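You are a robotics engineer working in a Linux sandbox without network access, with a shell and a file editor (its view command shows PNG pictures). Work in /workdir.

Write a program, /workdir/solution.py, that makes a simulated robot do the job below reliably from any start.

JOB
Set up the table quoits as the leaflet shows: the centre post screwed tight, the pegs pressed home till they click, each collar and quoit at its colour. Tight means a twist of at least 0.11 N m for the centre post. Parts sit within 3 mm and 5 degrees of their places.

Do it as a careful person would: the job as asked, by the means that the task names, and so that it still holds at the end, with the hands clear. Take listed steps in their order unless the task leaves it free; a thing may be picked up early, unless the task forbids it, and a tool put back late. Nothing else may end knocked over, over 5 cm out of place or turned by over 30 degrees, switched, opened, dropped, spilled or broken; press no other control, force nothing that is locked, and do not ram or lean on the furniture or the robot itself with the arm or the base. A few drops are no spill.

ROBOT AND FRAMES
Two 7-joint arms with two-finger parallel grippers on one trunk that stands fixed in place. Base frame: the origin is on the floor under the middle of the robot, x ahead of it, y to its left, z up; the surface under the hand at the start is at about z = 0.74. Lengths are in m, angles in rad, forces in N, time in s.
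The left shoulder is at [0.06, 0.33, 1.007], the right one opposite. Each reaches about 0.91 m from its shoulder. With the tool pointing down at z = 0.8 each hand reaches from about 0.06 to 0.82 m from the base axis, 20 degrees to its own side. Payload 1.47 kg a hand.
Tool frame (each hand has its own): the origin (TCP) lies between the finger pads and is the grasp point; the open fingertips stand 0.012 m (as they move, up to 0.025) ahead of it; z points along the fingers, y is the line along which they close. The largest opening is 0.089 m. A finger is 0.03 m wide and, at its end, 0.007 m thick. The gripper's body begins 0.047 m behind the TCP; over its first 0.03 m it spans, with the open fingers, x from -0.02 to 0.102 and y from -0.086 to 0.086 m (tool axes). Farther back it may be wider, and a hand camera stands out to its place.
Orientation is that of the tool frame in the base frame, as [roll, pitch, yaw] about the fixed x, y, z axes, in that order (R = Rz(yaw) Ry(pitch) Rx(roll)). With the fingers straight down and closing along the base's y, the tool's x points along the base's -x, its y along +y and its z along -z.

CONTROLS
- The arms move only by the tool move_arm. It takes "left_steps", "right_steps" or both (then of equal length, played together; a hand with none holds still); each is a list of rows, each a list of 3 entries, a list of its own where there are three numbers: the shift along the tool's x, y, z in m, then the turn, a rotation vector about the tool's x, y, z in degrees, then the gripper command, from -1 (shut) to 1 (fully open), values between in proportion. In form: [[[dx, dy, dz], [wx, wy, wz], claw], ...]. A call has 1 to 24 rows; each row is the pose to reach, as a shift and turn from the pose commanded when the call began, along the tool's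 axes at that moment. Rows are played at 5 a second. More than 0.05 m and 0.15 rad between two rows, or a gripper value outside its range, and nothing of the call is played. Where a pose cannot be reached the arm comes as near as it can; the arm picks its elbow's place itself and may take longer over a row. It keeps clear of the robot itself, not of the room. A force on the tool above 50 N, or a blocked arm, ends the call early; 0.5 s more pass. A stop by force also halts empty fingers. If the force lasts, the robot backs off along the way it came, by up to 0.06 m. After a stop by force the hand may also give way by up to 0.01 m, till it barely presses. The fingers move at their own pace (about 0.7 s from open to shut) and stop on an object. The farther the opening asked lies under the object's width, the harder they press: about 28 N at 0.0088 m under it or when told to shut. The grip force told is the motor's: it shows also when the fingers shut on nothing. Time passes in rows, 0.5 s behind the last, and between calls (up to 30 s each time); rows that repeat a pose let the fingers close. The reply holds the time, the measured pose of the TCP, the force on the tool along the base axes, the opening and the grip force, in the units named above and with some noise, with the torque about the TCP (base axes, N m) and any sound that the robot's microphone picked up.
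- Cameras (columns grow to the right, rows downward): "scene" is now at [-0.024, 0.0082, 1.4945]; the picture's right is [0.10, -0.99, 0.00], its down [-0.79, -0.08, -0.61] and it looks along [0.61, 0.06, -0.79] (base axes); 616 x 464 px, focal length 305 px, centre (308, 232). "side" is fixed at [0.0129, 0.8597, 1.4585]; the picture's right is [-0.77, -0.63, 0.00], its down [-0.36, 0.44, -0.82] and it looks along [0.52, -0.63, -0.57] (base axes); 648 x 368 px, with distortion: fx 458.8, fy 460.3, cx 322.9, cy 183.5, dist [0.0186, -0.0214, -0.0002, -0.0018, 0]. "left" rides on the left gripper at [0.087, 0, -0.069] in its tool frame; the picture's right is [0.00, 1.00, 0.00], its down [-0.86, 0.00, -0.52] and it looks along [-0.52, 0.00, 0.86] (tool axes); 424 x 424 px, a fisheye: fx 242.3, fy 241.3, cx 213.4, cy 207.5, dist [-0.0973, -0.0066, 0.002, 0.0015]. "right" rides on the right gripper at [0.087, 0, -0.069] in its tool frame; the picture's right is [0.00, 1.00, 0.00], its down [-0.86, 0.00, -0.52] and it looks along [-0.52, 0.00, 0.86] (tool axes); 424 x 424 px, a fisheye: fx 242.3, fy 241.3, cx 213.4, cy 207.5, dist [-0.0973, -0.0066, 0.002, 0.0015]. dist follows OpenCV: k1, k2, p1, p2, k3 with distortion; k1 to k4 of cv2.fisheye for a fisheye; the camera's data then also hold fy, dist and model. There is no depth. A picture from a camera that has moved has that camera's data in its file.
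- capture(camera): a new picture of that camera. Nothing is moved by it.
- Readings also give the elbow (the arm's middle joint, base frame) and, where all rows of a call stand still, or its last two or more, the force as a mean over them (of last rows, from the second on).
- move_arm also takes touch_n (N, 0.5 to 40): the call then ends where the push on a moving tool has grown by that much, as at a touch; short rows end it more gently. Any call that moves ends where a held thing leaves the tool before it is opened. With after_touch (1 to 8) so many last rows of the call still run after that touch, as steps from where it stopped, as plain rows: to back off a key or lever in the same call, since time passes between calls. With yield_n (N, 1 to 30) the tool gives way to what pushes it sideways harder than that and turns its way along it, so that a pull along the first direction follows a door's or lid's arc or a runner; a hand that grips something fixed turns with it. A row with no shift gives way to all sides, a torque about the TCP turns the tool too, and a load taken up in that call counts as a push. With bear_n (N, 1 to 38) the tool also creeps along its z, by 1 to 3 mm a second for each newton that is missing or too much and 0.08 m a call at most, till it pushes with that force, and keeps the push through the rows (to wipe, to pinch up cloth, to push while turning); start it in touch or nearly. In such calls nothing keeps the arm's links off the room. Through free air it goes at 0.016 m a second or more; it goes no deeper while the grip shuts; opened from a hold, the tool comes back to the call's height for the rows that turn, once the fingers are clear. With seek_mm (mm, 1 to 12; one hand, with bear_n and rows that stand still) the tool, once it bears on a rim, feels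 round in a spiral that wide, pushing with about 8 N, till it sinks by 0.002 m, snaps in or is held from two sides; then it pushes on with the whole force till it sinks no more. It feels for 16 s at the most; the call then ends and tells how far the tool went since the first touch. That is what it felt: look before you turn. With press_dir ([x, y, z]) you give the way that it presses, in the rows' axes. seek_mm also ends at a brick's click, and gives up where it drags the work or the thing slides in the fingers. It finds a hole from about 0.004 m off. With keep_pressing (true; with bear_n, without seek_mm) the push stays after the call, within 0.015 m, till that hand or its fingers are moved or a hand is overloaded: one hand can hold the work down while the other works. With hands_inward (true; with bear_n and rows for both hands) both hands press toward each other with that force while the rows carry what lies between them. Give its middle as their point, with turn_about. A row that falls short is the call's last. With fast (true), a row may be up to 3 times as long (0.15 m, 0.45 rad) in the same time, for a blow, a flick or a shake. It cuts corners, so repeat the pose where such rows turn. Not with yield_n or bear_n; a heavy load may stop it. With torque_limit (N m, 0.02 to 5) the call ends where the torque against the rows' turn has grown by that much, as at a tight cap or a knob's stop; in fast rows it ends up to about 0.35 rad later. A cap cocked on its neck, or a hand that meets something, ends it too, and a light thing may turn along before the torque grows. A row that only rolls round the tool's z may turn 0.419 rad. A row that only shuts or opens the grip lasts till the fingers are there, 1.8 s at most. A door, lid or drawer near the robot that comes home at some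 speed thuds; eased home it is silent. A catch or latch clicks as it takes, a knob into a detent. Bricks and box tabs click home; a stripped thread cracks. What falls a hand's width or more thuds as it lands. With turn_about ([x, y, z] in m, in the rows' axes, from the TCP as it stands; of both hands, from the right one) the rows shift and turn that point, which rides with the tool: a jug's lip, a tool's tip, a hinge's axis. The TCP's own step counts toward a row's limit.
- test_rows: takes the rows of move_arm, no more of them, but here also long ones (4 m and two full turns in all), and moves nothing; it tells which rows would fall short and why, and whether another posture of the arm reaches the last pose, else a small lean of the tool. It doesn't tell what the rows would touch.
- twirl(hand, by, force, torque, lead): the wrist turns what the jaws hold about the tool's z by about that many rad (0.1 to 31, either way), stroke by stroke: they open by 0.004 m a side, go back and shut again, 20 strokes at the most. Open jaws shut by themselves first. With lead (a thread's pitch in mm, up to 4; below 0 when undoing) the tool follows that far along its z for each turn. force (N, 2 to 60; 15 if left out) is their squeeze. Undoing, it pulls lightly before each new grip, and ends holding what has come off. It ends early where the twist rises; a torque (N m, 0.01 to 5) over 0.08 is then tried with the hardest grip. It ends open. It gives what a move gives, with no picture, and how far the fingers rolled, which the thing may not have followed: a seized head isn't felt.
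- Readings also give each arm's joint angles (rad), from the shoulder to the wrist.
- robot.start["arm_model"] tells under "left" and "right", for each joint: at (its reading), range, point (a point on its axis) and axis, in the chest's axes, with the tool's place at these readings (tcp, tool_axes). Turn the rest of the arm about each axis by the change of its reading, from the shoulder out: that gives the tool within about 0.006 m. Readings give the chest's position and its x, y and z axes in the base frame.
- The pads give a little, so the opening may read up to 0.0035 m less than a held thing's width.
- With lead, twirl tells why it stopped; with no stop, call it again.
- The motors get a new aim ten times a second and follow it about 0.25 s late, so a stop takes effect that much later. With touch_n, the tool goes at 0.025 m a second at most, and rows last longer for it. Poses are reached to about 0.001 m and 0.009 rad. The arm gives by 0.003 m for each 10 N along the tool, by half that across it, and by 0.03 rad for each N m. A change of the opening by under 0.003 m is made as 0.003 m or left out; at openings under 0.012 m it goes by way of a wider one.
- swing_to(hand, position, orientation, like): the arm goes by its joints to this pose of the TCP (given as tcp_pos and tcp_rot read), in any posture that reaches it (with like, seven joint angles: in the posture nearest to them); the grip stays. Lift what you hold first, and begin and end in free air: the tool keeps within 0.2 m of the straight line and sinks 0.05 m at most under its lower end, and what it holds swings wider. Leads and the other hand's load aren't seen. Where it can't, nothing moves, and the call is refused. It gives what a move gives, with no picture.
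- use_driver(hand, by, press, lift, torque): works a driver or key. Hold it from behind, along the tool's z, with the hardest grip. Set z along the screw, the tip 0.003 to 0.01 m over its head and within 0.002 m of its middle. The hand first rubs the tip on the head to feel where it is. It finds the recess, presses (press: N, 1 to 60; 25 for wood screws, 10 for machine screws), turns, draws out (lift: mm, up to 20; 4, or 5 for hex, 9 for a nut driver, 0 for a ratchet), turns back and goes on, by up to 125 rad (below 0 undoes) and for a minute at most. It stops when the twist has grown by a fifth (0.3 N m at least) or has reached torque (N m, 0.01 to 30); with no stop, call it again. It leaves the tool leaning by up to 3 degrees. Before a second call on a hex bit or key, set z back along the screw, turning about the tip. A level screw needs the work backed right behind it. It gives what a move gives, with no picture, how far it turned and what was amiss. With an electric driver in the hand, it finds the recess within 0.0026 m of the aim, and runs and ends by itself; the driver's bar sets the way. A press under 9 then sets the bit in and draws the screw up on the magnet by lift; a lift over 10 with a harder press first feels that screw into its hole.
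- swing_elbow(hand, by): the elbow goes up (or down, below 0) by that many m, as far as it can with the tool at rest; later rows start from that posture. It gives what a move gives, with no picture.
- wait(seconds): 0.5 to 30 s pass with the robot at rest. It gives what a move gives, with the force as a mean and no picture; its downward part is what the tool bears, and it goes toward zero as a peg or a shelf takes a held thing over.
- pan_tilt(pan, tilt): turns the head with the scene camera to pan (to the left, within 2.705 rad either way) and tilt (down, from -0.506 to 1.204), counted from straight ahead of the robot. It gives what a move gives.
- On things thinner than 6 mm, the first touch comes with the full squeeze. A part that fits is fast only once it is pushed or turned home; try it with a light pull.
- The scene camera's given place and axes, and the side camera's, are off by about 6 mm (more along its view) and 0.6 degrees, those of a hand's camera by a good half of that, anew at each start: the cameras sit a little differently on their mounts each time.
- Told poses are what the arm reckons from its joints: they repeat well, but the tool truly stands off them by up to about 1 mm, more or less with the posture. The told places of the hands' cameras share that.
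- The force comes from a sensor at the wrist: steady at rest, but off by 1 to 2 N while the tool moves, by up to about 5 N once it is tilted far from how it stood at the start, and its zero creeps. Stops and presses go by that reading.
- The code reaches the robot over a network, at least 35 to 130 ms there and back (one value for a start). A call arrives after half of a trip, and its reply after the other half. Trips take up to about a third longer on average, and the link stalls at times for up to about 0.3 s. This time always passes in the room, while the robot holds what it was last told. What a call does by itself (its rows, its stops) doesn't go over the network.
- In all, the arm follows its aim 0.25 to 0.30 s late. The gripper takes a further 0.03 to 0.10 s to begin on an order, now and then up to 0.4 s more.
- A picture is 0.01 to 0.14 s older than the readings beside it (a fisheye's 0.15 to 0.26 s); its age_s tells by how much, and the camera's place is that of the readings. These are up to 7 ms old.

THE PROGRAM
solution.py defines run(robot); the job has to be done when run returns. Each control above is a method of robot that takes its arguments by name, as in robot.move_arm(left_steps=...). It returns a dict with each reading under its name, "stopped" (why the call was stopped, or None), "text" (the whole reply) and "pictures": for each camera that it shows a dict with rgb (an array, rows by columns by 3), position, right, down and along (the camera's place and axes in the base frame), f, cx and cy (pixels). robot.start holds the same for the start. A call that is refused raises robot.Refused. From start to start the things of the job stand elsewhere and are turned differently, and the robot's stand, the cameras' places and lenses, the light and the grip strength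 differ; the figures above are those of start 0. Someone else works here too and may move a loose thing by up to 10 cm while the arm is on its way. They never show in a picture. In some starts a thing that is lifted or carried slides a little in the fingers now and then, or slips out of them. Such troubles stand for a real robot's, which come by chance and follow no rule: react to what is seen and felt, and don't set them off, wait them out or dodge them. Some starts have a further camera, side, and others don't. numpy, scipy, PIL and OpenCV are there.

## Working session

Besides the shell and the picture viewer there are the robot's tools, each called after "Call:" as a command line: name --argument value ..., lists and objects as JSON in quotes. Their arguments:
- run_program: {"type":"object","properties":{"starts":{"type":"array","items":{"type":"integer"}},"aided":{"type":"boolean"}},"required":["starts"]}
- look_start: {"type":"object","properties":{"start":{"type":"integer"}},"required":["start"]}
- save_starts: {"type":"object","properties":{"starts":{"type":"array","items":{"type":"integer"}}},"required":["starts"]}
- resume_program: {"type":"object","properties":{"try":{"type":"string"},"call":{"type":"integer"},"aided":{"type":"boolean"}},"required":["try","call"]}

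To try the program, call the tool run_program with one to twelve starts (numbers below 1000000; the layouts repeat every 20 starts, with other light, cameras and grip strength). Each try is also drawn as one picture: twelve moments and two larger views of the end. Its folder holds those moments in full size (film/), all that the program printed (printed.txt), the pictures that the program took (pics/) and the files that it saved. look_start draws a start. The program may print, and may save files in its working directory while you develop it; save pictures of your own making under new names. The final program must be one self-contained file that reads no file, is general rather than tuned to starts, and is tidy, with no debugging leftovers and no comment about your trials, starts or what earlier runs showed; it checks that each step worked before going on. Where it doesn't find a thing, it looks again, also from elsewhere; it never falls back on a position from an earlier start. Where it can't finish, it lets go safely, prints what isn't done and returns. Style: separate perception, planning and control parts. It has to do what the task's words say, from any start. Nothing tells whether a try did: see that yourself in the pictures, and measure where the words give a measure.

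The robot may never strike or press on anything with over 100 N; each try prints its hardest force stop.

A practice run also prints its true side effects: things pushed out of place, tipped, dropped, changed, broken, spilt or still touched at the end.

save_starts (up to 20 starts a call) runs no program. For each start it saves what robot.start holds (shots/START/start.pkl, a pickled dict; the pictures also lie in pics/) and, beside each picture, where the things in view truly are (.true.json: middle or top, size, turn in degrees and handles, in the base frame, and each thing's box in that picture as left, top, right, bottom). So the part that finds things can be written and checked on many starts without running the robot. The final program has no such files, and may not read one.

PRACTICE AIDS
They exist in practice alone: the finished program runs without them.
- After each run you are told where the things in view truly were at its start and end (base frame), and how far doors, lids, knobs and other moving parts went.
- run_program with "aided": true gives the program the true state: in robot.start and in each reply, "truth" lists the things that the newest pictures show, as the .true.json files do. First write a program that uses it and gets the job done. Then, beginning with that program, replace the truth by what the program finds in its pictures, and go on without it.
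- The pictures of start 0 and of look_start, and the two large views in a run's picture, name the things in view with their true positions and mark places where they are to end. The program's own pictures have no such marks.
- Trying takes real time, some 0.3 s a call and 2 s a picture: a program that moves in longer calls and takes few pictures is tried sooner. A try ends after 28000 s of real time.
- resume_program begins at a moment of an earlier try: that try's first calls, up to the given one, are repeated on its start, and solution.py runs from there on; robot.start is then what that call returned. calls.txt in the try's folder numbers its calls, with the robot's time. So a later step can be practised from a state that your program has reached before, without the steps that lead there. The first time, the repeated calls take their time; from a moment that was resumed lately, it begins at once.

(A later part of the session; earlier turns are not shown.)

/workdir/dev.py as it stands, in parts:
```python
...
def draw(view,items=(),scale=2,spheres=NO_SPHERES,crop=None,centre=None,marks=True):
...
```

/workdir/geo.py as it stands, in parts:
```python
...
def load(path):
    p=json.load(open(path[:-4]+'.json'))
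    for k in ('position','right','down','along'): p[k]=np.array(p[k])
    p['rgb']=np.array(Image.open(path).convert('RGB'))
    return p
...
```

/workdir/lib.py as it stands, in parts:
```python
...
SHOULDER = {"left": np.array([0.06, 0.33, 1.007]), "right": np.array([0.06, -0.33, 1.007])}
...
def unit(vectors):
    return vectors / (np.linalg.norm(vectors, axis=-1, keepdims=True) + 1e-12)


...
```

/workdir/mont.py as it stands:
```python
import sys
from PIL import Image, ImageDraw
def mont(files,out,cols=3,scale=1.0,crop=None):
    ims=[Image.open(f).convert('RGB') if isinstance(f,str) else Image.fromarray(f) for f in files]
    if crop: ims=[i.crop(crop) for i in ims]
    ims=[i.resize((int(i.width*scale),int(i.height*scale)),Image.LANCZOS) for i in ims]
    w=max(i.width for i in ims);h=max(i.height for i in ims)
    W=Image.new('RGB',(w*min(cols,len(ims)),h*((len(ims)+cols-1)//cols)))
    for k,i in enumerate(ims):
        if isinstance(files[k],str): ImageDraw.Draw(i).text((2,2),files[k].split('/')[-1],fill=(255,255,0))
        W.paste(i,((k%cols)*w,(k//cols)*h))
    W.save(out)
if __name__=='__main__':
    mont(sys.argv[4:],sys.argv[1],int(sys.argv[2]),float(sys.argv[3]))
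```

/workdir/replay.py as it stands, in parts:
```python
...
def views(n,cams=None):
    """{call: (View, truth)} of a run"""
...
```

```bash
cd /workdir; awk '$1>=199 && $1<=267' runs/019_start0/trace.txt | grep -v "cross True\|transfer\|track" | cut -c1-230; echo; awk '$1>=347' runs/019_start0/trace.txt | grep -v "found\|transfer" | cut -c1-210 | head -90
```

```text
199 t350   held peg [-1.4  0.  -0.2] [-0.   0.3  0. ] m0.88/32 nominal | err [ -23.8 -402.7  105.7] y-88.0 T0 at [ 0.6  -0.04  0.92 -0.56  0.    0.  ]
201 t352   held peg [-1.1  0.1 -0. ] [0.1 1.3 0. ] m0.77/35 nominal | err [ -23.6 -402.    16.6] y-88.0 T0 at [ 0.6  -0.04  0.83 -0.56  0.    0.  ]
202 t354      . l {'touch_n': 4} [0.6018, -0.0383, 0.8151] F [0.4, -0.8, -1.7] Tz 0.0 w 0.0141 ['stopped in row 5 (left hand): the force on the tool changed by as much as was asked; the commanded pose now li']
202 t354 PRESS
203 t355      . l  [0.602, -0.0384, 0.8144] F [0.9, -0.4, 1.5] Tz 0.0 w 0.0141 
204 t357      . l  [0.6022, -0.0383, 0.8134] F [-0.6, 1.0, 5.6] Tz 0.0 w 0.0141 
205 t358      . l  [0.602, -0.0386, 0.8129] F [-1.3, 1.0, 8.5] Tz 0.01 w 0.0141 
206 t359      . l  [0.602, -0.0384, 0.8123] F [-1.4, 1.5, 11.1] Tz 0.0 w 0.0141 
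207 t360      . l  [0.6022, -0.0384, 0.8118] F [-1.8, 1.1, 13.7] Tz 0.0 w 0.0141 
208 t361      . l  [0.6018, -0.0383, 0.8109] F [-1.4, 0.8, 16.7] Tz 0.0 w 0.0141 
209 t362      . l  [0.6017, -0.0383, 0.8068] F [-0.2, -0.3, 14.3] Tz -0.01 w 0.0141 ['heard: snap']
210 t364      . l  [0.6007, -0.0374, 0.807] F [1.8, -1.9, 4.7] Tz -0.02 w 0.0141 
211 t365      . l  [0.5998, -0.0364, 0.8067] F [0.4, -0.3, 0.6] Tz -0.02 w 0.0141 
212 t366      . l  [0.5998, -0.0364, 0.8066] F [0.3, -0.1, 0.1] Tz -0.01 w 0.0256 
214 t367   seated peg [-0.1  0.5  0.7] l1.4 m0.81/94 | err [ -25.6 -399.9   -2.3] y-88.0 T0
214 t367 FETCH peg
217 t373      . l  [0.6253, 0.3639, 0.8822] F [0.5, -0.2, 0.1] Tz 0.0 w 0.0256 
221 t379      . l {'touch_n': 4} [0.6236, 0.3642, 0.8098] F [0.2, -0.2, 0.1] Tz 0.0 w 0.0256 
222 t380      . l  [0.6236, 0.3642, 0.8099] F [0.3, -0.4, 0.3] Tz 0.0 w 0.0141 
223 t381   INHAND peg [ 1.6  0.7  0.2 -0.5] F [0.2, -0.2, -0.1]
225 t388      . l  [0.6935, 0.0495, 0.9168] F [0.3, -0.2, -0.1] Tz -0.01 w 0.0141 
226 t388   held peg [-2.7 -0.1 -0.8] [-0.1 -0.4 -0. ] m0.90/31 nominal | err [-0.6  1.7  1.2] y161.0 T1 at [ 0.69  0.05  0.92 -1.09 -0.   -0.  ]
228 t390   held peg [-2.8 -0.1 -0.7] [-0.1 -0.1  0. ] m0.90/30 nominal | err [-1.1  1.7  0.9] y161.0 T1 at [ 0.69  0.05  0.83 -1.09 -0.   -0.  ]
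229 t391      . l {'touch_n': 4} [0.6943, 0.0479, 0.8198] F [0.2, -0.5, 0.3] Tz 0.0 w 0.0141 ['stopped in row 4 (left hand): the force on the tool changed by as much as was asked; the commanded pose now li']
230 t396      . l {'bear_n': 8, 'seek_mm': 4} [0.6911, 0.0496, 0.8131] F [0.8, -0.6, -0.5] Tz 0.0 w 0.0141 ['the left tool went since the first touch: [-0.0038, 0.0016, -0.0066]', 'stopped in row 5 (left hand): it sank and bears a
230 t396 PRESS
231 t397      . l  [0.6912, 0.0495, 0.8131] F [-1.5, 0.7, 4.4] Tz 0.0 w 0.0141 
232 t398      . l  [0.6912, 0.0495, 0.8129] F [-1.3, 1.1, 7.6] Tz 0.0 w 0.0141 
233 t400      . l  [0.691, 0.0495, 0.8125] F [-1.8, 0.4, 9.7] Tz 0.0 w 0.0141 
234 t401      . l  [0.691, 0.0494, 0.8118] F [-2.0, 1.2, 12.2] Tz 0.0 w 0.0141 
235 t402      . l  [0.6909, 0.0496, 0.8076] F [0.2, -0.7, 10.2] Tz -0.01 w 0.0141 ['heard: snap']
236 t403      . l  [0.6889, 0.0505, 0.8075] F [1.7, -0.7, 2.9] Tz 0.02 w 0.0141 
237 t404      . l  [0.6887, 0.0507, 0.8075] F [1.1, -0.7, 0.4] Tz 0.0 w 0.0141 
238 t405      . l  [0.6886, 0.0507, 0.8075] F [0.5, -0.6, -0.1] Tz 0.0 w 0.0256 
240 t407   seated peg [-1.2  1.3  0.3] l2.4 m1.00/94 | err [-0.6  2.   0.3] y161.0 T0
240 t407 FETCH peg
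243 t412      . l  [0.6225, 0.415, 0.883] F [0.5, -0.1, -0.1] Tz -0.01 w 0.0256 
247 t418      . l {'touch_n': 4} [0.6218, 0.4142, 0.8106] F [0.4, 0.0, 0.1] Tz 0.0 w 0.0256 
248 t419      . l  [0.6218, 0.4142, 0.8108] F [0.0, 0.0, 0.5] Tz 0.0 w 0.0141 
249 t420   INHAND peg [ 0.2  1.1  0.4 -0.4] F [0.2, -0.1, -0.3]
251 t426   held peg [-1.4 -0.1 -0.2] [-0.   0.1  0. ] m0.83/30 nominal | err [-0.1  0.5  1. ] y-130.0 T0 at [ 0.51  0.06  0.92 -0.56  0.    0.  ]
253 t428   held peg [-0.8  0.   0.5] [-0.   2.3  0. ] m0.81/36 nominal | err [-0.8  0.5  0.7] y-130.0 T0 at [ 0.51  0.06  0.83 -0.56  0.    0.  ]
254 t430      . l {'touch_n': 4} [0.5107, 0.0582, 0.8189] F [-0.2, -0.2, -0.2] Tz 0.0 w 0.0141 ['stopped in row 4 (left hand): the force on the tool changed by as much as was asked; the commanded pose now li']
255 t432   SLIDE peg [0.9 0.1 0.9 1.4] F [0.4, -0.4, 0.0]
255 t432      . l {'bear_n': 8, 'seek_mm': 4} [0.5101, 0.0588, 0.813] F [0.4, -0.4, 0.0] Tz -0.01 w 0.0141 ['the left tool went since the first touch: [-0.0004, 0.0007, -0.006]', 'stopped in row 5 (left hand): it sank and bears ag
255 t432 PRESS
256 t434      . l  [0.5103, 0.0586, 0.813] F [-2.3, 1.4, 6.3] Tz -0.01 w 0.0141 
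257 t435      . l  [0.5104, 0.0585, 0.8126] F [-1.6, 0.9, 10.4] Tz -0.01 w 0.0141 
258 t436      . l  [0.5107, 0.0584, 0.8122] F [-1.9, 1.8, 14.2] Tz -0.01 w 0.0141 
259 t437   SLIDE peg [0.2 1.  0.8 3.8] F [-3.2, 1.9, 19.0]
259 t437      . l  [0.511, 0.0582, 0.8119] F [-3.2, 1.9, 19.0] Tz 0.0 w 0.0141 
260 t438      . l  [0.5111, 0.058, 0.8116] F [-1.7, 1.5, 21.6] Tz 0.0 w 0.0141 
261 t439   SLIDE peg [ 0.   0.2 -5.2  2.7] F [1.2, -1.1, 11.8]
261 t439      . l  [0.5106, 0.0585, 0.8038] F [1.2, -1.1, 11.8] Tz -0.01 w 0.0137 
262 t441      . l  [0.5105, 0.0589, 0.8024] F [-0.1, 0.5, 15.4] Tz 0.0 w 0.0137 ['heard: snap']
263 t442      . l  [0.508, 0.0605, 0.8023] F [2.3, -1.2, 2.8] Tz -0.03 w 0.0137 
264 t443      . l  [0.5072, 0.0615, 0.8023] F [-0.2, 0.4, 0.7] Tz -0.03 w 0.0137 
265 t444      . l  [0.5073, 0.0615, 0.8023] F [0.5, -0.2, 0.1] Tz 0.0 w 0.0256 
267 t445   seated peg [ 0.4 -0.3  0.3] l3.0 m0.98/94 | err [0.  0.4 0.3] y-131.0 T3
267 t445 SETBACK the peg is not in sight

347 t620   cross True [0.5972 0.0561 0.75  ] y-2.9 l0.0 m0.79/291 | err [ 1.2  0.1 -0. ] y-93.0 T0
347 t620   dt 5.2
347 t620   leaflet [ 0.7661 -0.2306  0.74  ] [0.874  0.2332 1.02  ] trays 0.143
347 t620 SETBACK the peg is not in sight
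347 t620 SETBACK it failed 3 times
347 t620 FETCH green collar
349 t636   track green collar True [0.5397 0.3618 0.7545] y0.0 l0.0 m0.97/237 3 | err [-0.3 -0.2  0.5] y-88.0 T0
350 t638      . l  [0.539, 0.3623, 0.882] F [0.6, -0.6, 0.0] Tz 0.0 w 0.0407 
352 t639   track green collar True [0.5398 0.3617 0.7545] y0.0 l0.0 m0.98/238 3 | err [-0.2 -0.3  0.5] y-88.0 T0
354 t643      . l {'touch_n': 4} [0.5398, 0.3618, 0.7729] F [0.2, -0.5, 0.0] Tz -0.01 w 0.0403 
355 t644      . l  [0.5398, 0.3618, 0.773] F [0.4, -0.4, 0.2] Tz -0.01 w 0.0288 
356 t646   INHAND green collar [-0.6 -0.  -0.1 -0. ] F [0.6, -0.3, 0.1]
358 t651   held green collar [-0.1 -0.3  0.6] [ 0.  -0.6 -0. ] m0.75/60 nominal | err [ 0.4 -0.5  0.5] y-101.0 T0 at [ 0.69  0.05  0.88 -1.1   0.    0.  ]
358 t651   cross True [0.5966 0.0557 0.75  ] y-3.0 l0.0 m0.97/263 | err [ 0.6 -0.3 -0. ] y-93.0 T0
359 t657      . l {'touch_n': 4} [0.686, 0.0512, 0.7847] F [0.5, -0.4, 1.2] Tz 0.0 w 0.0288 
360 t658      . l  [0.686, 0.0513, 0.7846] F [0.6, -0.2, 0.1] Tz -0.01 w 0.0407 
362 t660   cross True [0.5967 0.0561 0.75  ] y-2.9 l0.0 m0.97/310 | err [ 0.7 -0.9 -0. ] y-93.0 T0
362 t660   seated green collar [ 0.4 -0.4  2.1] l3.3 m0.91/57 | err [ 1.  -0.9  2.6] y-101.0 T0
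362 t660 FETCH red collar
364 t663   track red collar True [0.564  0.3195 0.7545] y-0.1 l0.0 m0.95/237 3 | err [-0.   0.5  0.5] y-171.0 T0
365 t665      . l  [0.564, 0.3195, 0.8817] F [0.7, -0.6, 0.0] Tz -0.01 w 0.0403 
367 t666   track red collar True [0.5639 0.3194 0.7545] y-0.1 l0.0 m0.97/238 3 | err [-0.1  0.4  0.5] y-171.0 T0
369 t670      . l {'touch_n': 4} [0.5641, 0.3195, 0.7734] F [0.7, -0.7, 0.1] Tz 0.0 w 0.0403 
370 t671      . l  [0.5641, 0.3195, 0.7735] F [0.7, -0.7, 0.1] Tz 0.0 w 0.0283 
371 t672   INHAND red collar [ 0.2  0.3 -0.  -0.1] F [0.8, -0.3, 0.0]
373 t677   held red collar [-0.3 -0.2  0.7] [ 0.  -1.1  0. ] m0.77/56 nominal | err [ 0.  -0.2 -0.4] y178.0 T0 at [ 0.6   0.15  0.88 -0.4   0.    0.  ]
373 t677   cross True [0.597  0.0565 0.75  ] y-2.9 l0.0 m0.80/342 | err [ 1.  -0.5 -0. ] y-93.0 T0
377 t686      . l {'touch_n': 4} [0.6016, 0.1461, 0.7857] F [0.9, -0.4, 0.6] Tz -0.01 w 0.0273 
378 t687      . l  [0.6016, 0.1461, 0.7857] F [0.5, -0.6, -0.1] Tz 0.0 w 0.0393 
380 t689   cross True [0.5971 0.0566 0.75  ] y-2.9 l0.0 m0.79/321 | err [ 1.1 -0.4 -0. ] y-93.0 T0
380 t689   seated red collar [ 0.2 -0.2  0.8] l2.8 m0.90/79 | err [0.8 0.3 0.3] y178.0 T0
380 t689 FETCH blue collar
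382 t694   track blue collar True [0.6067 0.5939 0.7465] y-0.2 l0.0 m0.99/237 3 | err [-0.3 -0.1  0.5] y-118.0 T0
383 t695      . l  [0.6059, 0.5939, 0.8813] F [0.5, -0.6, -0.3] Tz 0.0 w 0.0403 
385 t697   track blue collar True [0.6066 0.5937 0.7465] y-0.2 l0.0 m1.00/238 3 | err [-0.4 -0.3  0.5] y-118.0 T0
387 t700      . l {'touch_n': 4} [0.6061, 0.5934, 0.7656] F [0.6, -0.7, -0.1] Tz 0.0 w 0.0403 
388 t702      . l  [0.6061, 0.5934, 0.7656] F [0.7, -0.8, 0.0] Tz -0.01 w 0.0283 
389 t703   INHAND blue collar [-0.2  0.7  0.1 -0.2] F [0.5, -0.6, -0.1]
392 t711   held blue collar [-1.4 -0.2  1. ] [ 0.  -0.3 -0. ] m0.78/58 nominal | err [0.2 0.6 0.2] y179.0 T0 at [ 0.59 -0.03  0.88 -0.57  0.    0.  ]
392 t711   cross True [0.5963 0.0569 0.75  ] y-2.9 l0.0 m0.92/254 | err [ 0.3 -0.1 -0. ] y-93.0 T0
396 t721      . l {'touch_n': 4} [0.5911, -0.0326, 0.7856] F [0.6, -0.6, 0.0] Tz 0.0 w 0.0279 
397 t722      . l  [0.591, -0.0326, 0.7856] F [0.7, -0.5, -0.1] Tz 0.0 w 0.0399 
399 t724   cross True [0.5964 0.0572 0.75  ] y-2.8 l0.0 m0.93/280 | err [ 0.4  0.2 -0. ] y-93.0 T0
399 t724   seated blue collar [ 1.4 -0.4  2.6] l2.5 m0.93/58 | err [ 1.4 -0.1  2.1] y179.0 T0
399 t724 FETCH yellow collar
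401 t728   track yellow collar True [0.5425 0.2541 0.7545] y-0.3 l0.0 m0.86/237 3 | err [-0.5  0.1  0.5] y-88.0 T0
402 t729      . l  [0.5422, 0.2539, 0.882] F [0.7, -0.4, 0.0] Tz -0.01 w 0.0412 
404 t731   track yellow collar True [0.5427 0.254  0.7545] y-0.3 l0.0 m0.91/238 3 | err [-0.3  0.   0.5] y-88.0 T0
406 t734      . l {'touch_n': 4} [0.5427, 0.2545, 0.7727] F [0.5, -0.4, -0.2] Tz 0.0 w 0.0407 
407 t736      . l  [0.5427, 0.2545, 0.7728] F [0.5, -0.2, -0.1] Tz 0.0 w 0.0283 
408 t737   INHAND yellow collar [-0.4  0.5  0.3 -0. ] F [0.6, -0.6, -0.2]
410 t741   held yellow collar [-0.7 -0.1  0.8] [ 0.  -1.2 -0. ] m0.71/58 nominal | err [ 0.5 -0.3 -0.1] y-111.0 T0 at [ 0.51  0.06  0.88 -0.57  0.    0.  ]
410 t741   cross True [0.5965 0.0572 0.75  ] y-2.9 l0.0 m0.77/283 | err [ 0.5  0.2 -0. ] y-93.0 T0
411 t744   SLIDE yellow collar [-0.7  0.4 -0.3  5.6] F [0.5, -0.6, -0.2]
411 t744      . l {'touch_n': 4} [0.5066, 0.0621, 0.842] F [0.5, -0.6, -0.2] Tz 0.0 w 0.0269 ['stopped in row 12 (left hand): the force on the tool changed by as much as was asked; the commanded pose now l']
411 t744 SETBACK the yellow collar met something on its way down
412 t746 SURVEY
414 t752      . l  [0.3626, 0.5275, 1.0027] F [0.8, -0.4, -0.2] Tz 0.0 w 0.0269 
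420 t767   SLIDE yellow collar [-1.  -0.7 -6.   8. ] F [0.7, -0.7, 0.1]
429 t781   cross True [0.5978 0.0566 0.75  ] y-2.7 l0.0 m0.76/265 | err [ 1.8 -0.4 -0. ] y-93.0 T0
429 t781   dt 2.3
429 t781   leaflet [ 0.7681 -0.1527  0.74  ] [0.8839 0.312  1.02  ] trays 0.143
431 t792   held yellow collar [ 4.3 -0.1  1.9] [ 0.   0.5 -0. ] m0.68/56 nominal | err [ 1.1 -0.4 -5.3] y-100.0 T8 at [ 0.51  0.06  0.88 -0.57  0.    0.  ]
431 t792   cross True [0.5969 0.0579 0.75  ] y-2.7 l0.0 m0.77/284 | err [ 0.9  0.9 -0. ] y-93.0 T0
433 t796   SLIDE yellow collar [-0.6  1.  -5.5  7.9] F [0.7, -0.1, 0.1]
433 t796      . l {'touch_n': 4} [0.5069, 0.0626, 0.8268] F [0.7, -0.1, 0.1] Tz 0.0 w 0.0265 ['stopped in row 14 (left hand): the force on the tool changed by as much as was asked; the commanded pose now l']
433 t796 SETBACK the yellow collar met something on its way down
434 t798 SURVEY
436 t804      . l  [0.3619, 0.5282, 1.001] F [0.3, -0.5, -0.1] Tz -0.01 w 0.0265 
444 t822   SLIDE yellow collar [-1.1 -0.7 -5.6  7.8] F [0.3, -0.5, 0.4]
451 t834   cross True [0.5977 0.0567 0.75  ] y-2.8 l0.0 m0.77/270 | err [ 1.7 -0.3 -0. ] y-93.0 T0
451 t834   dt 2.3
451 t834   leaflet [ 0.7678 -0.1551  0.74  ] [0.8836 0.3097 1.02  ] trays 0.143
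453 t844   held yellow collar [4.5 0.  2. ] [0.  0.3 0. ] m0.66/56 nominal | err [ 0.9 -0.  -6.1] y-101.0 T8 at [ 0.51  0.06  0.88 -0.57  0.    0.  ]
453 t844   cross True [0.5968 0.0578 0.75  ] y-2.8 l0.0 m0.76/285 | err [ 0.8  0.8 -0. ] y-93.0 T0
455 t849   SLIDE yellow collar [-0.9  1.  -5.7  7.8] F [0.3, -0.6, 0.6]
455 t849      . l {'touch_n': 4} [0.5072, 0.0624, 0.8266] F [0.3, -0.6, 0.6] Tz 0.01 w 0.0265 ['stopped in row 15 (left hand): the force on the tool changed by as much as was asked; the commanded pose now l']
455 t849 SETBACK the yellow collar met something on its way down
455 t849 SETBACK it failed 3 times
```

```bash
cd /workdir; cat > /tmp/msgs.py <<'E'
import pickle,glob,re,collections
C=collections.Counter(); ex={}
for f in glob.glob('runs/*/log.pkl'):
    try: s,log=pickle.load(open(f,'rb'))
    except Exception as e: continue
    for n,k,r in log:
        if isinstance(r,str): ls=[r]
        else: ls=[l for l in r['text'].split('\n') if not l.startswith(('t:', 'left_', 'right_', 'chest', 'head', 'left joints', 'right joints', 'taken'))]
        for l in ls:
            key=re.sub(r'-?[\d.]+','#',l).replace('right','left')[:200]; C[key]+=1; ex[key]=l
for k,c in C.most_common(): print(c,ex[k][:420])
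E
python3 /tmp/msgs.py; awk '$1>=150' runs/019_start31/trace.txt | grep -v "found\|transfer" | cut -c1-190 | head -70
```

```text
76 stops so far: 1, the hardest at 50 N
27 stopped in row 5 (left hand): the force on the tool changed by as much as was asked; the commanded pose now lies on the row's line, as far along as the tool got
11 stopped in row 2 (left hand): the torque grew by the amount asked; the commanded pose is now the measured one
6 heard: snap
5 the left tool went since the first touch: [0.0002, 0.0004, -0.0044]
4 left hand out of reach, approached as far as the arm can: row 6 (row 6: joint 6, 7 at its end (1 is at the shoulder); short by 0.004 m and 0.017 rad)
4 stopped in row 5 (left hand): it sank and bears again, or is held from two sides; the commanded pose is now the measured one
4 fingers rolled: 1.501
4 strokes: 2
2 stopped in row 5 (left hand): the held thing left the tool; the commanded pose is now the measured one
1 left hand out of reach, approached as far as the arm can: row 7 (row 7: joint 7 at its end (1 is at the shoulder); short by 0.018 m and 0.052 rad)
1 stopped (left hand): the force on the tool passed its limit at 50 N (the readings are from after the stop); the commanded pose is now the measured one
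1 stopped: the twist at the wrist rose to the torque asked for
150 t286      . l  [0.6609, 0.0968, 0.7971] F [-4.8, 2.7, 16.5] Tz 0.01 w 0.0336 
151 t287      . l  [0.6611, 0.0967, 0.797] F [-3.8, 2.0, 22.0] Tz 0.01 w 0.0336 
152 t288      . l  [0.6612, 0.0967, 0.797] F [-2.5, 1.8, 23.1] Tz 0.0 w 0.0336 
153 t289      . l {'torque_limit': 0.187} [0.6605, 0.0964, 0.7974] F [-1.3, -0.1, 1.7] Tz 0.03 w 0.0336 ['stopped in row 2 (left hand): the torque grew by the amount asked; the commanded pos
154 t290      . l  [0.6621, 0.0958, 0.797] F [-2.5, -0.2, 9.6] Tz 0.01 w 0.0336 
155 t291      . l  [0.6631, 0.0957, 0.7972] F [-6.1, 2.3, 16.8] Tz 0.01 w 0.0336 
156 t292      . l  [0.6634, 0.0956, 0.7971] F [-5.5, 2.5, 22.8] Tz 0.01 w 0.0336 
157 t294      . l  [0.6633, 0.0957, 0.7971] F [-4.0, 1.1, 22.2] Tz 0.14 w 0.0336 
158 t295      . l  [0.6635, 0.0954, 0.7971] F [-4.4, 1.7, 22.2] Tz 0.18 w 0.0336 
159 t296      . l  [0.6636, 0.0953, 0.7971] F [-1.4, 0.9, 21.6] Tz 0.16 w 0.0336 
160 t297      . l  [0.6635, 0.0952, 0.7971] F [-1.9, 0.5, 21.3] Tz 0.15 w 0.0336 
161 t298      . l  [0.6635, 0.0954, 0.7971] F [-2.2, 1.1, 21.8] Tz 0.14 w 0.0336 
162 t299      . l  [0.6634, 0.0952, 0.7971] F [-4.2, 1.0, 22.4] Tz 0.21 w 0.0336 
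163 t301      . l  [0.6629, 0.0949, 0.7972] F [-2.6, 0.7, 21.9] Tz 0.18 w 0.0336 
164 t302      . l  [0.6619, 0.0955, 0.7972] F [4.8, -2.8, 11.1] Tz 0.05 w 0.0336 
165 t303      . l  [0.66, 0.0963, 0.7975] F [1.6, -1.5, 3.1] Tz 0.01 w 0.0336 
166 t304      . l  [0.6594, 0.0964, 0.7973] F [-0.3, -0.6, 0.6] Tz 0.0 w 0.0336 
168 t306   cross True [0.6601 0.0981 0.75  ] y-2.7 l0.0 m0.88/411 | err [ 1.1  0.1 -0. ] y-93.0 T0
168 t306   seated centre post [0.1 0.2 0.2] l0.3 m0.61/146 | err [1.2 0.3 0.2] y-127.0 T0
168 t306 FETCH peg
170 t309   track peg True [0.7186 0.3585 0.7891] y0.0 l0.3 m0.94/278 3 | err [  1.6 -50.5   1.1] y-89.0 T0
171 t310      . l  [0.7186, 0.3592, 0.8819] F [0.1, -0.1, 0.2] Tz 0.0 w 0.0264 
173 t312   track peg True [0.7189 0.3587 0.7898] y-0.0 l0.3 m0.94/279 3 | err [  1.9 -50.3   1.8] y-89.0 T0
175 t316      . l {'touch_n': 4} [0.7193, 0.3582, 0.8109] F [-0.1, -0.4, 0.2] Tz 0.0 w 0.0264 
176 t317      . l  [0.7191, 0.3583, 0.8111] F [-0.1, -0.3, 0.2] Tz 0.0 w 0.0139 
177 t318   INHAND peg [ 36.9 -33.8  22.3  -0.4] F [0.3, -0.7, 0.1]
179 t324   held peg [-1.3  0.  -0.5] [ 0.  -0.8 -0. ] m0.81/31 nominal | err [ -61.3 -400.8  106. ] y-89.0 T0 at [ 0.66  0.01  0.92 -0.57 -0.   -0.  ]
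179 t324   cross True [0.6595 0.098  0.75  ] y-2.7 l0.0 m0.90/330 | err [ 0.5 -0.  -0. ] y-93.0 T0
181 t326   held peg [-1.5  0.  -0.5] [-0.  -0.1 -0. ] m0.84/31 nominal | err [ -62.3 -401.2   16.5] y-89.0 T0 at [ 0.66  0.01  0.83 -0.57 -0.   -0.  ]
181 t326   cross True [0.6597 0.0982 0.75  ] y-2.7 l0.0 m0.91/290 | err [ 0.7  0.2 -0. ] y-93.0 T0
185 t331      . l {'touch_n': 4} [0.6555, 0.0082, 0.817] F [-0.1, -0.3, 0.2] Tz 0.01 w 0.0139 ['stopped in row 5 (left hand): the force on the tool changed by as much as was asked; the comma
186 t349      . l {'bear_n': 8, 'seek_mm': 4} [0.656, 0.0083, 0.812] F [-1.2, 0.2, 7.7] Tz -0.05 w 0.0139 ['the left tool went since the first touch: [0.0002, 0.0004, -0.0044]']
186 t349 PRESS
187 t350      . l  [0.6561, 0.0082, 0.8119] F [-2.0, 0.7, 11.6] Tz 0.02 w 0.0139 
188 t351      . l  [0.6562, 0.0081, 0.8119] F [-3.1, 1.3, 14.5] Tz 0.01 w 0.0139 
189 t352      . l  [0.6561, 0.0082, 0.8119] F [-2.2, 0.7, 17.8] Tz 0.0 w 0.0139 
190 t353      . l  [0.6563, 0.008, 0.8117] F [-3.8, 1.7, 21.7] Tz 0.01 w 0.0139 
191 t354      . l  [0.6565, 0.0079, 0.8115] F [-3.4, 1.4, 24.7] Tz 0.01 w 0.0139 
192 t356      . l  [0.6549, 0.009, 0.801] F [0.0, -0.7, 15.6] Tz 0.0 w 0.0136 ['heard: snap']
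193 t357      . l  [0.6537, 0.0094, 0.8011] F [1.8, -1.8, 5.5] Tz -0.03 w 0.0136 
194 t358      . l  [0.6532, 0.0098, 0.8011] F [1.2, -1.7, 2.2] Tz -0.03 w 0.0136 
195 t359      . l  [0.6534, 0.01, 0.8015] F [-0.4, -0.5, -1.0] Tz 0.0 w 0.0136 
196 t361      . l  [0.6535, 0.01, 0.8017] F [-0.2, -0.5, 0.1] Tz 0.0 w 0.0255 
197 t362 SETBACK the left arm fell short by 0.006 m
198 t364 SURVEY
200 t371      . swing left [-0.56, -0.393, -0.021, 2.332, -0.009, 1.203, -0.585] 
215 t398   cross True [0.6633 0.0993 0.75  ] y-6.1 l0.0 m0.89/378 | err [ 1.3 -0.7 -0. ] y-96.0 T0
215 t398   dt 3.1
215 t398   leaflet [ 0.8112 -0.0992  0.74  ] [0.935  0.3664 1.02  ] trays 0.142
215 t398 FETCH peg
217 t410   track peg True [0.6547 0.0093 0.7871] y-0.0 l0.1 m0.94/283 3 | err [ -62.3 -399.7   -0.9] y-89.0 T0
218 t411      . l  [0.654, 0.0085, 0.883] F [0.0, -0.4, 0.0] Tz 0.0 w 0.0261 
220 t413   track peg True [0.6548 0.0093 0.7879] y-0.0 l0.2 m0.98/279 3 | err [ -62.2 -399.7   -0.1] y-89.0 T0
222 t416      . l {'touch_n': 4} [0.6544, 0.0097, 0.8105] F [0.1, -0.4, 0.2] Tz 0.0 w 0.0261 
223 t417      . l  [0.6545, 0.0097, 0.8106] F [-0.1, -0.4, 0.3] Tz 0.0 w 0.0139 
224 t419      . l  [0.6545, 0.0093, 0.8306] F [0.0, -0.5, -2.8] Tz 0.0 w 0.0139 
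225 t421      . l  [0.6539, 0.01, 0.9182] F [-0.3, -0.6, -2.7] Tz -0.01 w 0.0139 
226 t421   held peg [ 2.2 -0.1 -0.3] [-0.  -3.5  0. ] m0.73/30 nominal | err [ -62.8 -399.1  107.5] y-89.0 T0 at [ 0.65  0.01  0.92 -0.45  0.    0.  ]
226 t421   cross False [0.6633 0.0993 0.75  ] y-6.1 l0.0 m0.02/345 | err [   8.3   -1.7 -100. ] y-92.0 T5
226 t421 SETBACK the cross is not where it was
226 t421 SURVEY
227 t427      . l  [0.3761, 0.4968, 0.9931] F [0.0, -0.9, -2.6] Tz 0.0 w 0.0139 
228 t428      . l  [0.3589, 0.5278, 0.9981] F [0.3, -0.8, -2.4] Tz 0.0 w 0.0139 
234 t444      . l  [0.5696, 0.5955, 0.9339] F [0.1, -1.0, -2.5] Tz 0.06 w 0.0139 
238 t449      . l  [0.5984, 0.4027, 0.9355] F [0.2, -0.7, -2.5] Tz 0.04 w 0.0139 
243 t457   cross False [0.575  0.5975 0.75  ] y-40.0 l0.0 m0.06/297 | err [ 92.  491.5 -77. ] y14.0 T40
243 t457   cross False [0.59   0.6325 0.75  ] y-16.0 l0.0 m0.05/335 | err [107.  526.5 -77. ] y14.0 T40
243 t457   cross False [0.6025 0.6675 0.75  ] y4.0 l0.0 m0.07/250 | err [119.5 561.5 -77. ] y14.0 T40
243 t457   cross False [0.7225 0.4875 0.75  ] y180.0 l0.0 m0.07/349 | err [239.5 381.5 -77. ] y14.0 T40
243 t457   dt 3.0
```

```bash
cd /workdir; cat > /tmp/a.py <<'E'
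import sys; sys.path.insert(0,'/workdir')
from dev import *
s,log=pickle.load(open('runs/019_start0/log.pkl','rb'))
for i in range(407,434):
    n,k,r=log[i-1]
    T=r.get('truth'); T=T['things'] if isinstance(T,dict) else T
    c=[t for t in T or [] if t['name']=='yellow collar']
    print(i,n,list(k),r.get('t'),r.get('left_tcp_pos'),r.get('left_gripper_width'),[(t['centre'],t['tilt']) for t in c])
E
python3 /tmp/a.py; cat runs/019_start0/printed.txt | tail -20; ls runs/019_start0
```

```text
407 move_arm ['left_steps'] 735.5 [0.5427, 0.2545, 0.7728] 0.0283 [([0.543, 0.254, 0.755], 0)]
408 move_arm ['left_steps'] 736.9 [0.5424, 0.2544, 0.7926] 0.0283 [([0.542, 0.254, 0.774], 0)]
409 move_arm ['left_steps'] 741.1 [0.5064, 0.0618, 0.8832] 0.0283 [([0.506, 0.062, 0.865], 0)]
410 capture ['camera'] None None None [([0.506, 0.062, 0.865], 0)]
411 move_arm ['left_steps', 'touch_n'] 744.1 [0.5066, 0.0621, 0.842] 0.0269 [([0.506, 0.062, 0.824], 6)]
412 move_arm ['left_steps'] 745.7 [0.5064, 0.0619, 0.8834] 0.0269 [([0.506, 0.062, 0.865], 6)]
413 move_arm ['left_steps'] 751.0 [0.3626, 0.5275, 1.0027] 0.0269 [([0.362, 0.528, 0.985], 6)]
414 move_arm ['left_steps'] 751.8 [0.3626, 0.5275, 1.0027] 0.0269 [([0.362, 0.527, 0.985], 6)]
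415 move_arm ['right_steps'] 755.2 [0.3626, 0.5284, 1.0026] 0.0269 [([0.362, 0.528, 0.985], 6)]
416 capture ['camera'] None None None [([0.362, 0.528, 0.985], 6)]
417 move_arm ['right_steps'] 759.9 [0.3627, 0.5281, 1.0026] 0.0269 [([0.362, 0.528, 0.985], 6)]
418 capture ['camera'] None None None [([0.362, 0.528, 0.985], 6)]
419 move_arm ['right_steps'] 763.9 [0.3627, 0.5281, 1.0026] 0.0269 [([0.362, 0.528, 0.985], 6)]
420 move_arm ['left_steps'] 767.3 [0.5723, 0.5951, 0.937] 0.0265 [([0.577, 0.592, 0.926], 39)]
421 capture ['camera'] None None None [([0.577, 0.591, 0.926], 39)]
422 move_arm ['left_steps'] 769.9 [0.4654, 0.5208, 0.9311] 0.0265 [([0.471, 0.514, 0.921], 54)]
423 capture ['camera'] None None None [([0.471, 0.514, 0.921], 54)]
424 move_arm ['left_steps'] 773.0 [0.6001, 0.4023, 0.9365] 0.0265 [([0.603, 0.398, 0.925], 39)]
425 capture ['camera'] None None None [([0.603, 0.398, 0.925], 39)]
426 move_arm ['left_steps'] 778.2 [0.4714, 0.2243, 0.9303] 0.0265 [([0.476, 0.231, 0.921], 54)]
427 capture ['camera'] None None None [([0.476, 0.231, 0.921], 54)]
428 move_arm ['left_steps'] 780.9 [0.5305, 0.1052, 0.9351] 0.0265 [([0.535, 0.108, 0.924], 39)]
429 capture ['camera'] None None None [([0.535, 0.108, 0.924], 39)]
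430 move_arm ['left_steps'] 791.5 [0.508, 0.0607, 0.883] 0.0265 [([0.507, 0.061, 0.87], 8)]
431 capture ['camera'] None None None [([0.507, 0.061, 0.87], 8)]
432 move_arm ['left_steps'] 793.0 [0.5066, 0.0619, 0.883] 0.0265 [([0.505, 0.062, 0.87], 8)]
433 move_arm ['left_steps', 'touch_n'] 796.4 [0.5069, 0.0626, 0.8268] 0.0265 [([0.506, 0.062, 0.814], 8)]
Setback: the yellow collar met something on its way down.
Setback: the yellow collar met something on its way down.
Traceback (most recent call last):
  File "solution.py", line 1748, in run
    try: _run(_Rec(robot))
         ~~~~^^^^^^^^^^^^^
  File "solution.py", line 1654, in run
    Job(robot).work()
    ~~~~~~~~~~~~~~~^^
  File "solution.py", line 1648, in work
    self.persist(lambda: self.thread_ring(part, colour), [part])
    ~~~~~~~~~~~~^^^^^^^^^^^^^^^^^^^^^^^^^^^^^^^^^^^^^^^^^^^^^^^^
  File "solution.py", line 1742, in _p
    try: _P0(self, *a)
         ~~~^^^^^^^^^^
  File "solution.py", line 1636, in persist
    raise Setback("it failed %d times" % ATTEMPTS)
<run_path>.Setback: it failed 3 times

calls 455 t 849.1 cpu 73
calls.txt
film
film.png
log.pkl
pics
printed.txt
solution.py
trace.txt
```

```bash
cd /workdir; cat > /tmp/a.py <<'E'
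import sys; sys.path.insert(0,'/workdir')
from dev import *
for run in ('019_start0','019_start31','018_start23'):
    s,log=pickle.load(open('runs/%s/log.pkl'%run,'rb'))
    last=None; seq=[]
    def flush():
        global seq
        if len(seq)>=3:
            d=sum(x[0] for x in seq); m=sum(x[1] for x in seq); F=sum(x[2] for x in seq); p=seq[0][3]
            out=unit((p-SHOULDER[seq[0][4]])*(1,1,0)); give=d-m
            print(run,seq[0][5],len(seq),'r %.2f'%np.linalg.norm((p-SHOULDER[seq[0][4]])[:2]),'give z %.1f out %.1f'%(give[2]*1e3,give@out*1e3),'F z %.1f out %.1f'%(F[2],F@out))
        seq=[]
    for i,(n,k,r) in enumerate(log,1):
        if isinstance(r,str) or 'left_tcp_pos' not in r: continue
        ok=False
        if n=='move_arm' and len(k)==1 and last:
            h='left' if 'left_steps' in k else 'right'; rows=k[h+'_steps']
            if len(rows)==3 and rows[0]==rows[2] and not any(rows[0][1]):
                R=Rotation.from_euler('xyz',last[h+'_tcp_rot']).as_matrix(); d=R@rows[0][0]
                dF=np.array(r[h+'_force'])-last[h+'_force']
                if d[2]<0 and dF[2]>0.5: ok=True; seq.append((d,np.array(r[h+'_tcp_pos'])-last[h+'_tcp_pos'],dF,np.array(r[h+'_tcp_pos']),h,i))
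        if not ok: flush()
        last=r
E
python3 /tmp/a.py
```

```text
019_start0 125 3 r 0.61 give z -17.0 out -4.3 F z 22.6 out -5.5
019_start0 129 3 r 0.62 give z -15.0 out -5.1 F z 20.9 out -3.8
019_start0 146 4 r 0.61 give z -17.9 out -5.9 F z 23.2 out -3.7
019_start0 151 3 r 0.62 give z -16.3 out -5.8 F z 21.4 out -4.7
019_start0 168 4 r 0.61 give z -21.3 out -7.4 F z 27.6 out -3.9
019_start0 173 4 r 0.62 give z -21.9 out -7.7 F z 28.8 out -6.2
019_start0 203 6 r 0.66 give z -13.8 out -2.8 F z 18.4 out -2.4
019_start0 231 4 r 0.69 give z -10.7 out -2.4 F z 12.7 out -3.3
019_start0 256 5 r 0.53 give z -13.6 out -5.1 F z 21.6 out -2.8
019_start31 128 3 r 0.64 give z -17.1 out -4.8 F z 22.2 out -6.3
019_start31 132 3 r 0.65 give z -15.8 out -4.8 F z 21.0 out -2.7
019_start31 149 4 r 0.64 give z -18.4 out -5.8 F z 22.3 out -2.9
019_start31 154 3 r 0.65 give z -16.8 out -5.8 F z 21.1 out -4.9
019_start31 187 5 r 0.68 give z -14.5 out -2.8 F z 17.0 out -2.5
018_start23 13 3 r 0.64 give z -9.9 out -2.1 F z 13.5 out -4.9
018_start23 29 7 r 0.64 give z -22.1 out -4.5 F z 29.3 out -12.1
018_start23 67 4 r 0.64 give z -13.4 out -0.7 F z 19.4 out -9.1
018_start23 85 4 r 0.63 give z -15.8 out -4.7 F z 18.6 out -7.2
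```

```bash
cd /workdir; grep -l "left the tool\|left the fingers" runs/*/trace.txt; for f in $(grep -l "left the tool" runs/*/trace.txt); do echo $f; grep -B7 -A3 "left the tool" $f | cut -c1-170 | head -14; done
```

```text
runs/012_start0/trace.txt
runs/014_start23/trace.txt
runs/012_start0/trace.txt
37 t79   transfer upper bar ('left', array([ 0.458,  0.447,  0.773, -1.635, -0.   ,  0.   ]), 0.048, np.float64(1.38)) dt 0.1
40 t95   track upper bar True [0.4547 0.388  0.758 ] y-93.8 l0.0 m0.95/466 3 | err [-0.3  0.   0. ] y-94.0 T0
40 t95   transfer upper bar ('left', array([ 0.459,  0.448,  0.773, -1.636, -0.   ,  0.   ]), 0.048, np.float64(1.39)) dt 0.1
41 t97      . l  [0.4579, 0.4476, 0.8812] F [0.2, 0.2, -0.1] Tz 0.0 w 0.0483 
43 t99   track upper bar True [0.4549 0.3883 0.758 ] y-93.8 l0.0 m0.95/477 3 | err [-0.1  0.3  0. ] y-94.0 T0
45 t102      . l {'touch_n': 4} [0.4593, 0.448, 0.7731] F [0.0, 0.2, 0.2] Tz 0.0 w 0.0483 
46 t104      . l  [0.4592, 0.448, 0.7731] F [0.3, 0.0, 0.2] Tz 0.0 w 0.0359 
48 t106      . l  [0.4598, 0.4484, 0.8796] F [-0.1, 0.0, 0.0] Tz 0.01 w 0.0 ['stopped in row 5 (left hand): the held thing left the tool; the commanded pose is now the me
48 t106 SETBACK the upper bar left the fingers
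49 t108      . l  [0.4596, 0.448, 0.8796] F [-0.1, -0.1, 0.0] Tz 0.0 w 0.012 
50 t109 SURVEY
runs/014_start23/trace.txt
288 t442   transfer peg ('left', array([0.698, 0.462, 0.81 , 0.873, 0.003, 0.001]), 0.026, np.float64(0.02)) dt 0.1
290 t447   track peg True [0.6981 0.4626 0.7892] y0.0 l0.3 m0.89/278 3 | err [0.1 0.6 1.2] y-88.0 T0
290 t447   transfer peg ('left', array([0.698, 0.462, 0.811, 0.873, 0.005, 0.001]), 0.026, np.float64(0.02)) dt 0.1
291 t449      . l  [0.6993, 0.4628, 0.8827] F [0.3, 0.0, -0.7] Tz 0.0 w 0.0261 
293 t450   track peg True [0.698  0.4624 0.7894] y0.0 l0.3 m0.89/277 3 | err [-0.   0.4  1.4] y-88.0 T0
295 t454      . l {'touch_n': 4} [0.6986, 0.4623, 0.8112] F [-0.2, 0.2, -0.4] Tz 0.0 w 0.0261 
296 t455      . l  [0.6987, 0.4623, 0.8113] F [0.0, 0.4, -0.4] Tz 0.0 w 0.0139 
298 t459      . l  [0.671, 0.3869, 0.9168] F [0.3, 0.3, -0.3] Tz 0.0 w 0.0 ['stopped in row 9 (left hand): the held thing left the tool; the commanded pose is now the mea
298 t459 SETBACK the peg left the fingers
299 t460      . l  [0.6707, 0.3872, 0.9171] F [0.1, 0.4, -0.9] Tz 0.0 w 0.0119 
299 t460 SURVEY
```

```bash
cd /workdir; cat > /tmp/a.py <<'E'
import sys; sys.path.insert(0,'/workdir')
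from dev import *
V=views('014_23')
ks=[k for k in V if k>298][:8]; print(ks,[V[k].hand for k in ks])
for k in ks: print(k,[(t['centre'],t['yaw'],t['tilt']) for t in V[k].truth if t['name']=='peg'])
mont([draw(V[k],scale=1) for k in ks[2:8]],'pics/m.png',3,1.0)
E
python3 /tmp/a.py
```

```text
[302, 304, 307, 309, 311, 313, 315, 318] ['right', 'right', 'left', 'left', 'left', 'left', 'left', 'right']
302 [([0.697, 0.512, 0.788], -88.0, 0), ([0.689, 0.391, 0.77], -179.0, 90), ([0.743, 0.107, 0.785], -174.0, 1)]
304 [([0.697, 0.512, 0.788], -88.0, 0), ([0.689, 0.391, 0.77], -179.0, 90), ([0.743, 0.107, 0.785], -174.0, 1)]
307 [([0.697, 0.512, 0.788], -88.0, 0), ([0.689, 0.391, 0.77], -179.0, 90), ([0.743, 0.107, 0.785], -174.0, 1)]
309 [([0.697, 0.512, 0.788], -88.0, 0), ([0.689, 0.391, 0.77], -179.0, 90), ([0.743, 0.107, 0.785], -174.0, 1)]
311 [([0.697, 0.512, 0.788], -88.0, 0), ([0.689, 0.391, 0.77], -179.0, 90), ([0.743, 0.107, 0.785], -174.0, 1)]
313 [([0.697, 0.512, 0.788], -88.0, 0), ([0.689, 0.391, 0.77], -179.0, 90), ([0.743, 0.107, 0.785], -174.0, 1)]
315 [([0.697, 0.512, 0.788], -88.0, 0), ([0.689, 0.391, 0.77], -179.0, 90), ([0.743, 0.107, 0.785], -174.0, 1)]
318 [([0.697, 0.512, 0.788], -88.0, 0), ([0.689, 0.391, 0.77], -179.0, 90), ([0.743, 0.107, 0.785], -174.0, 1)]
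```

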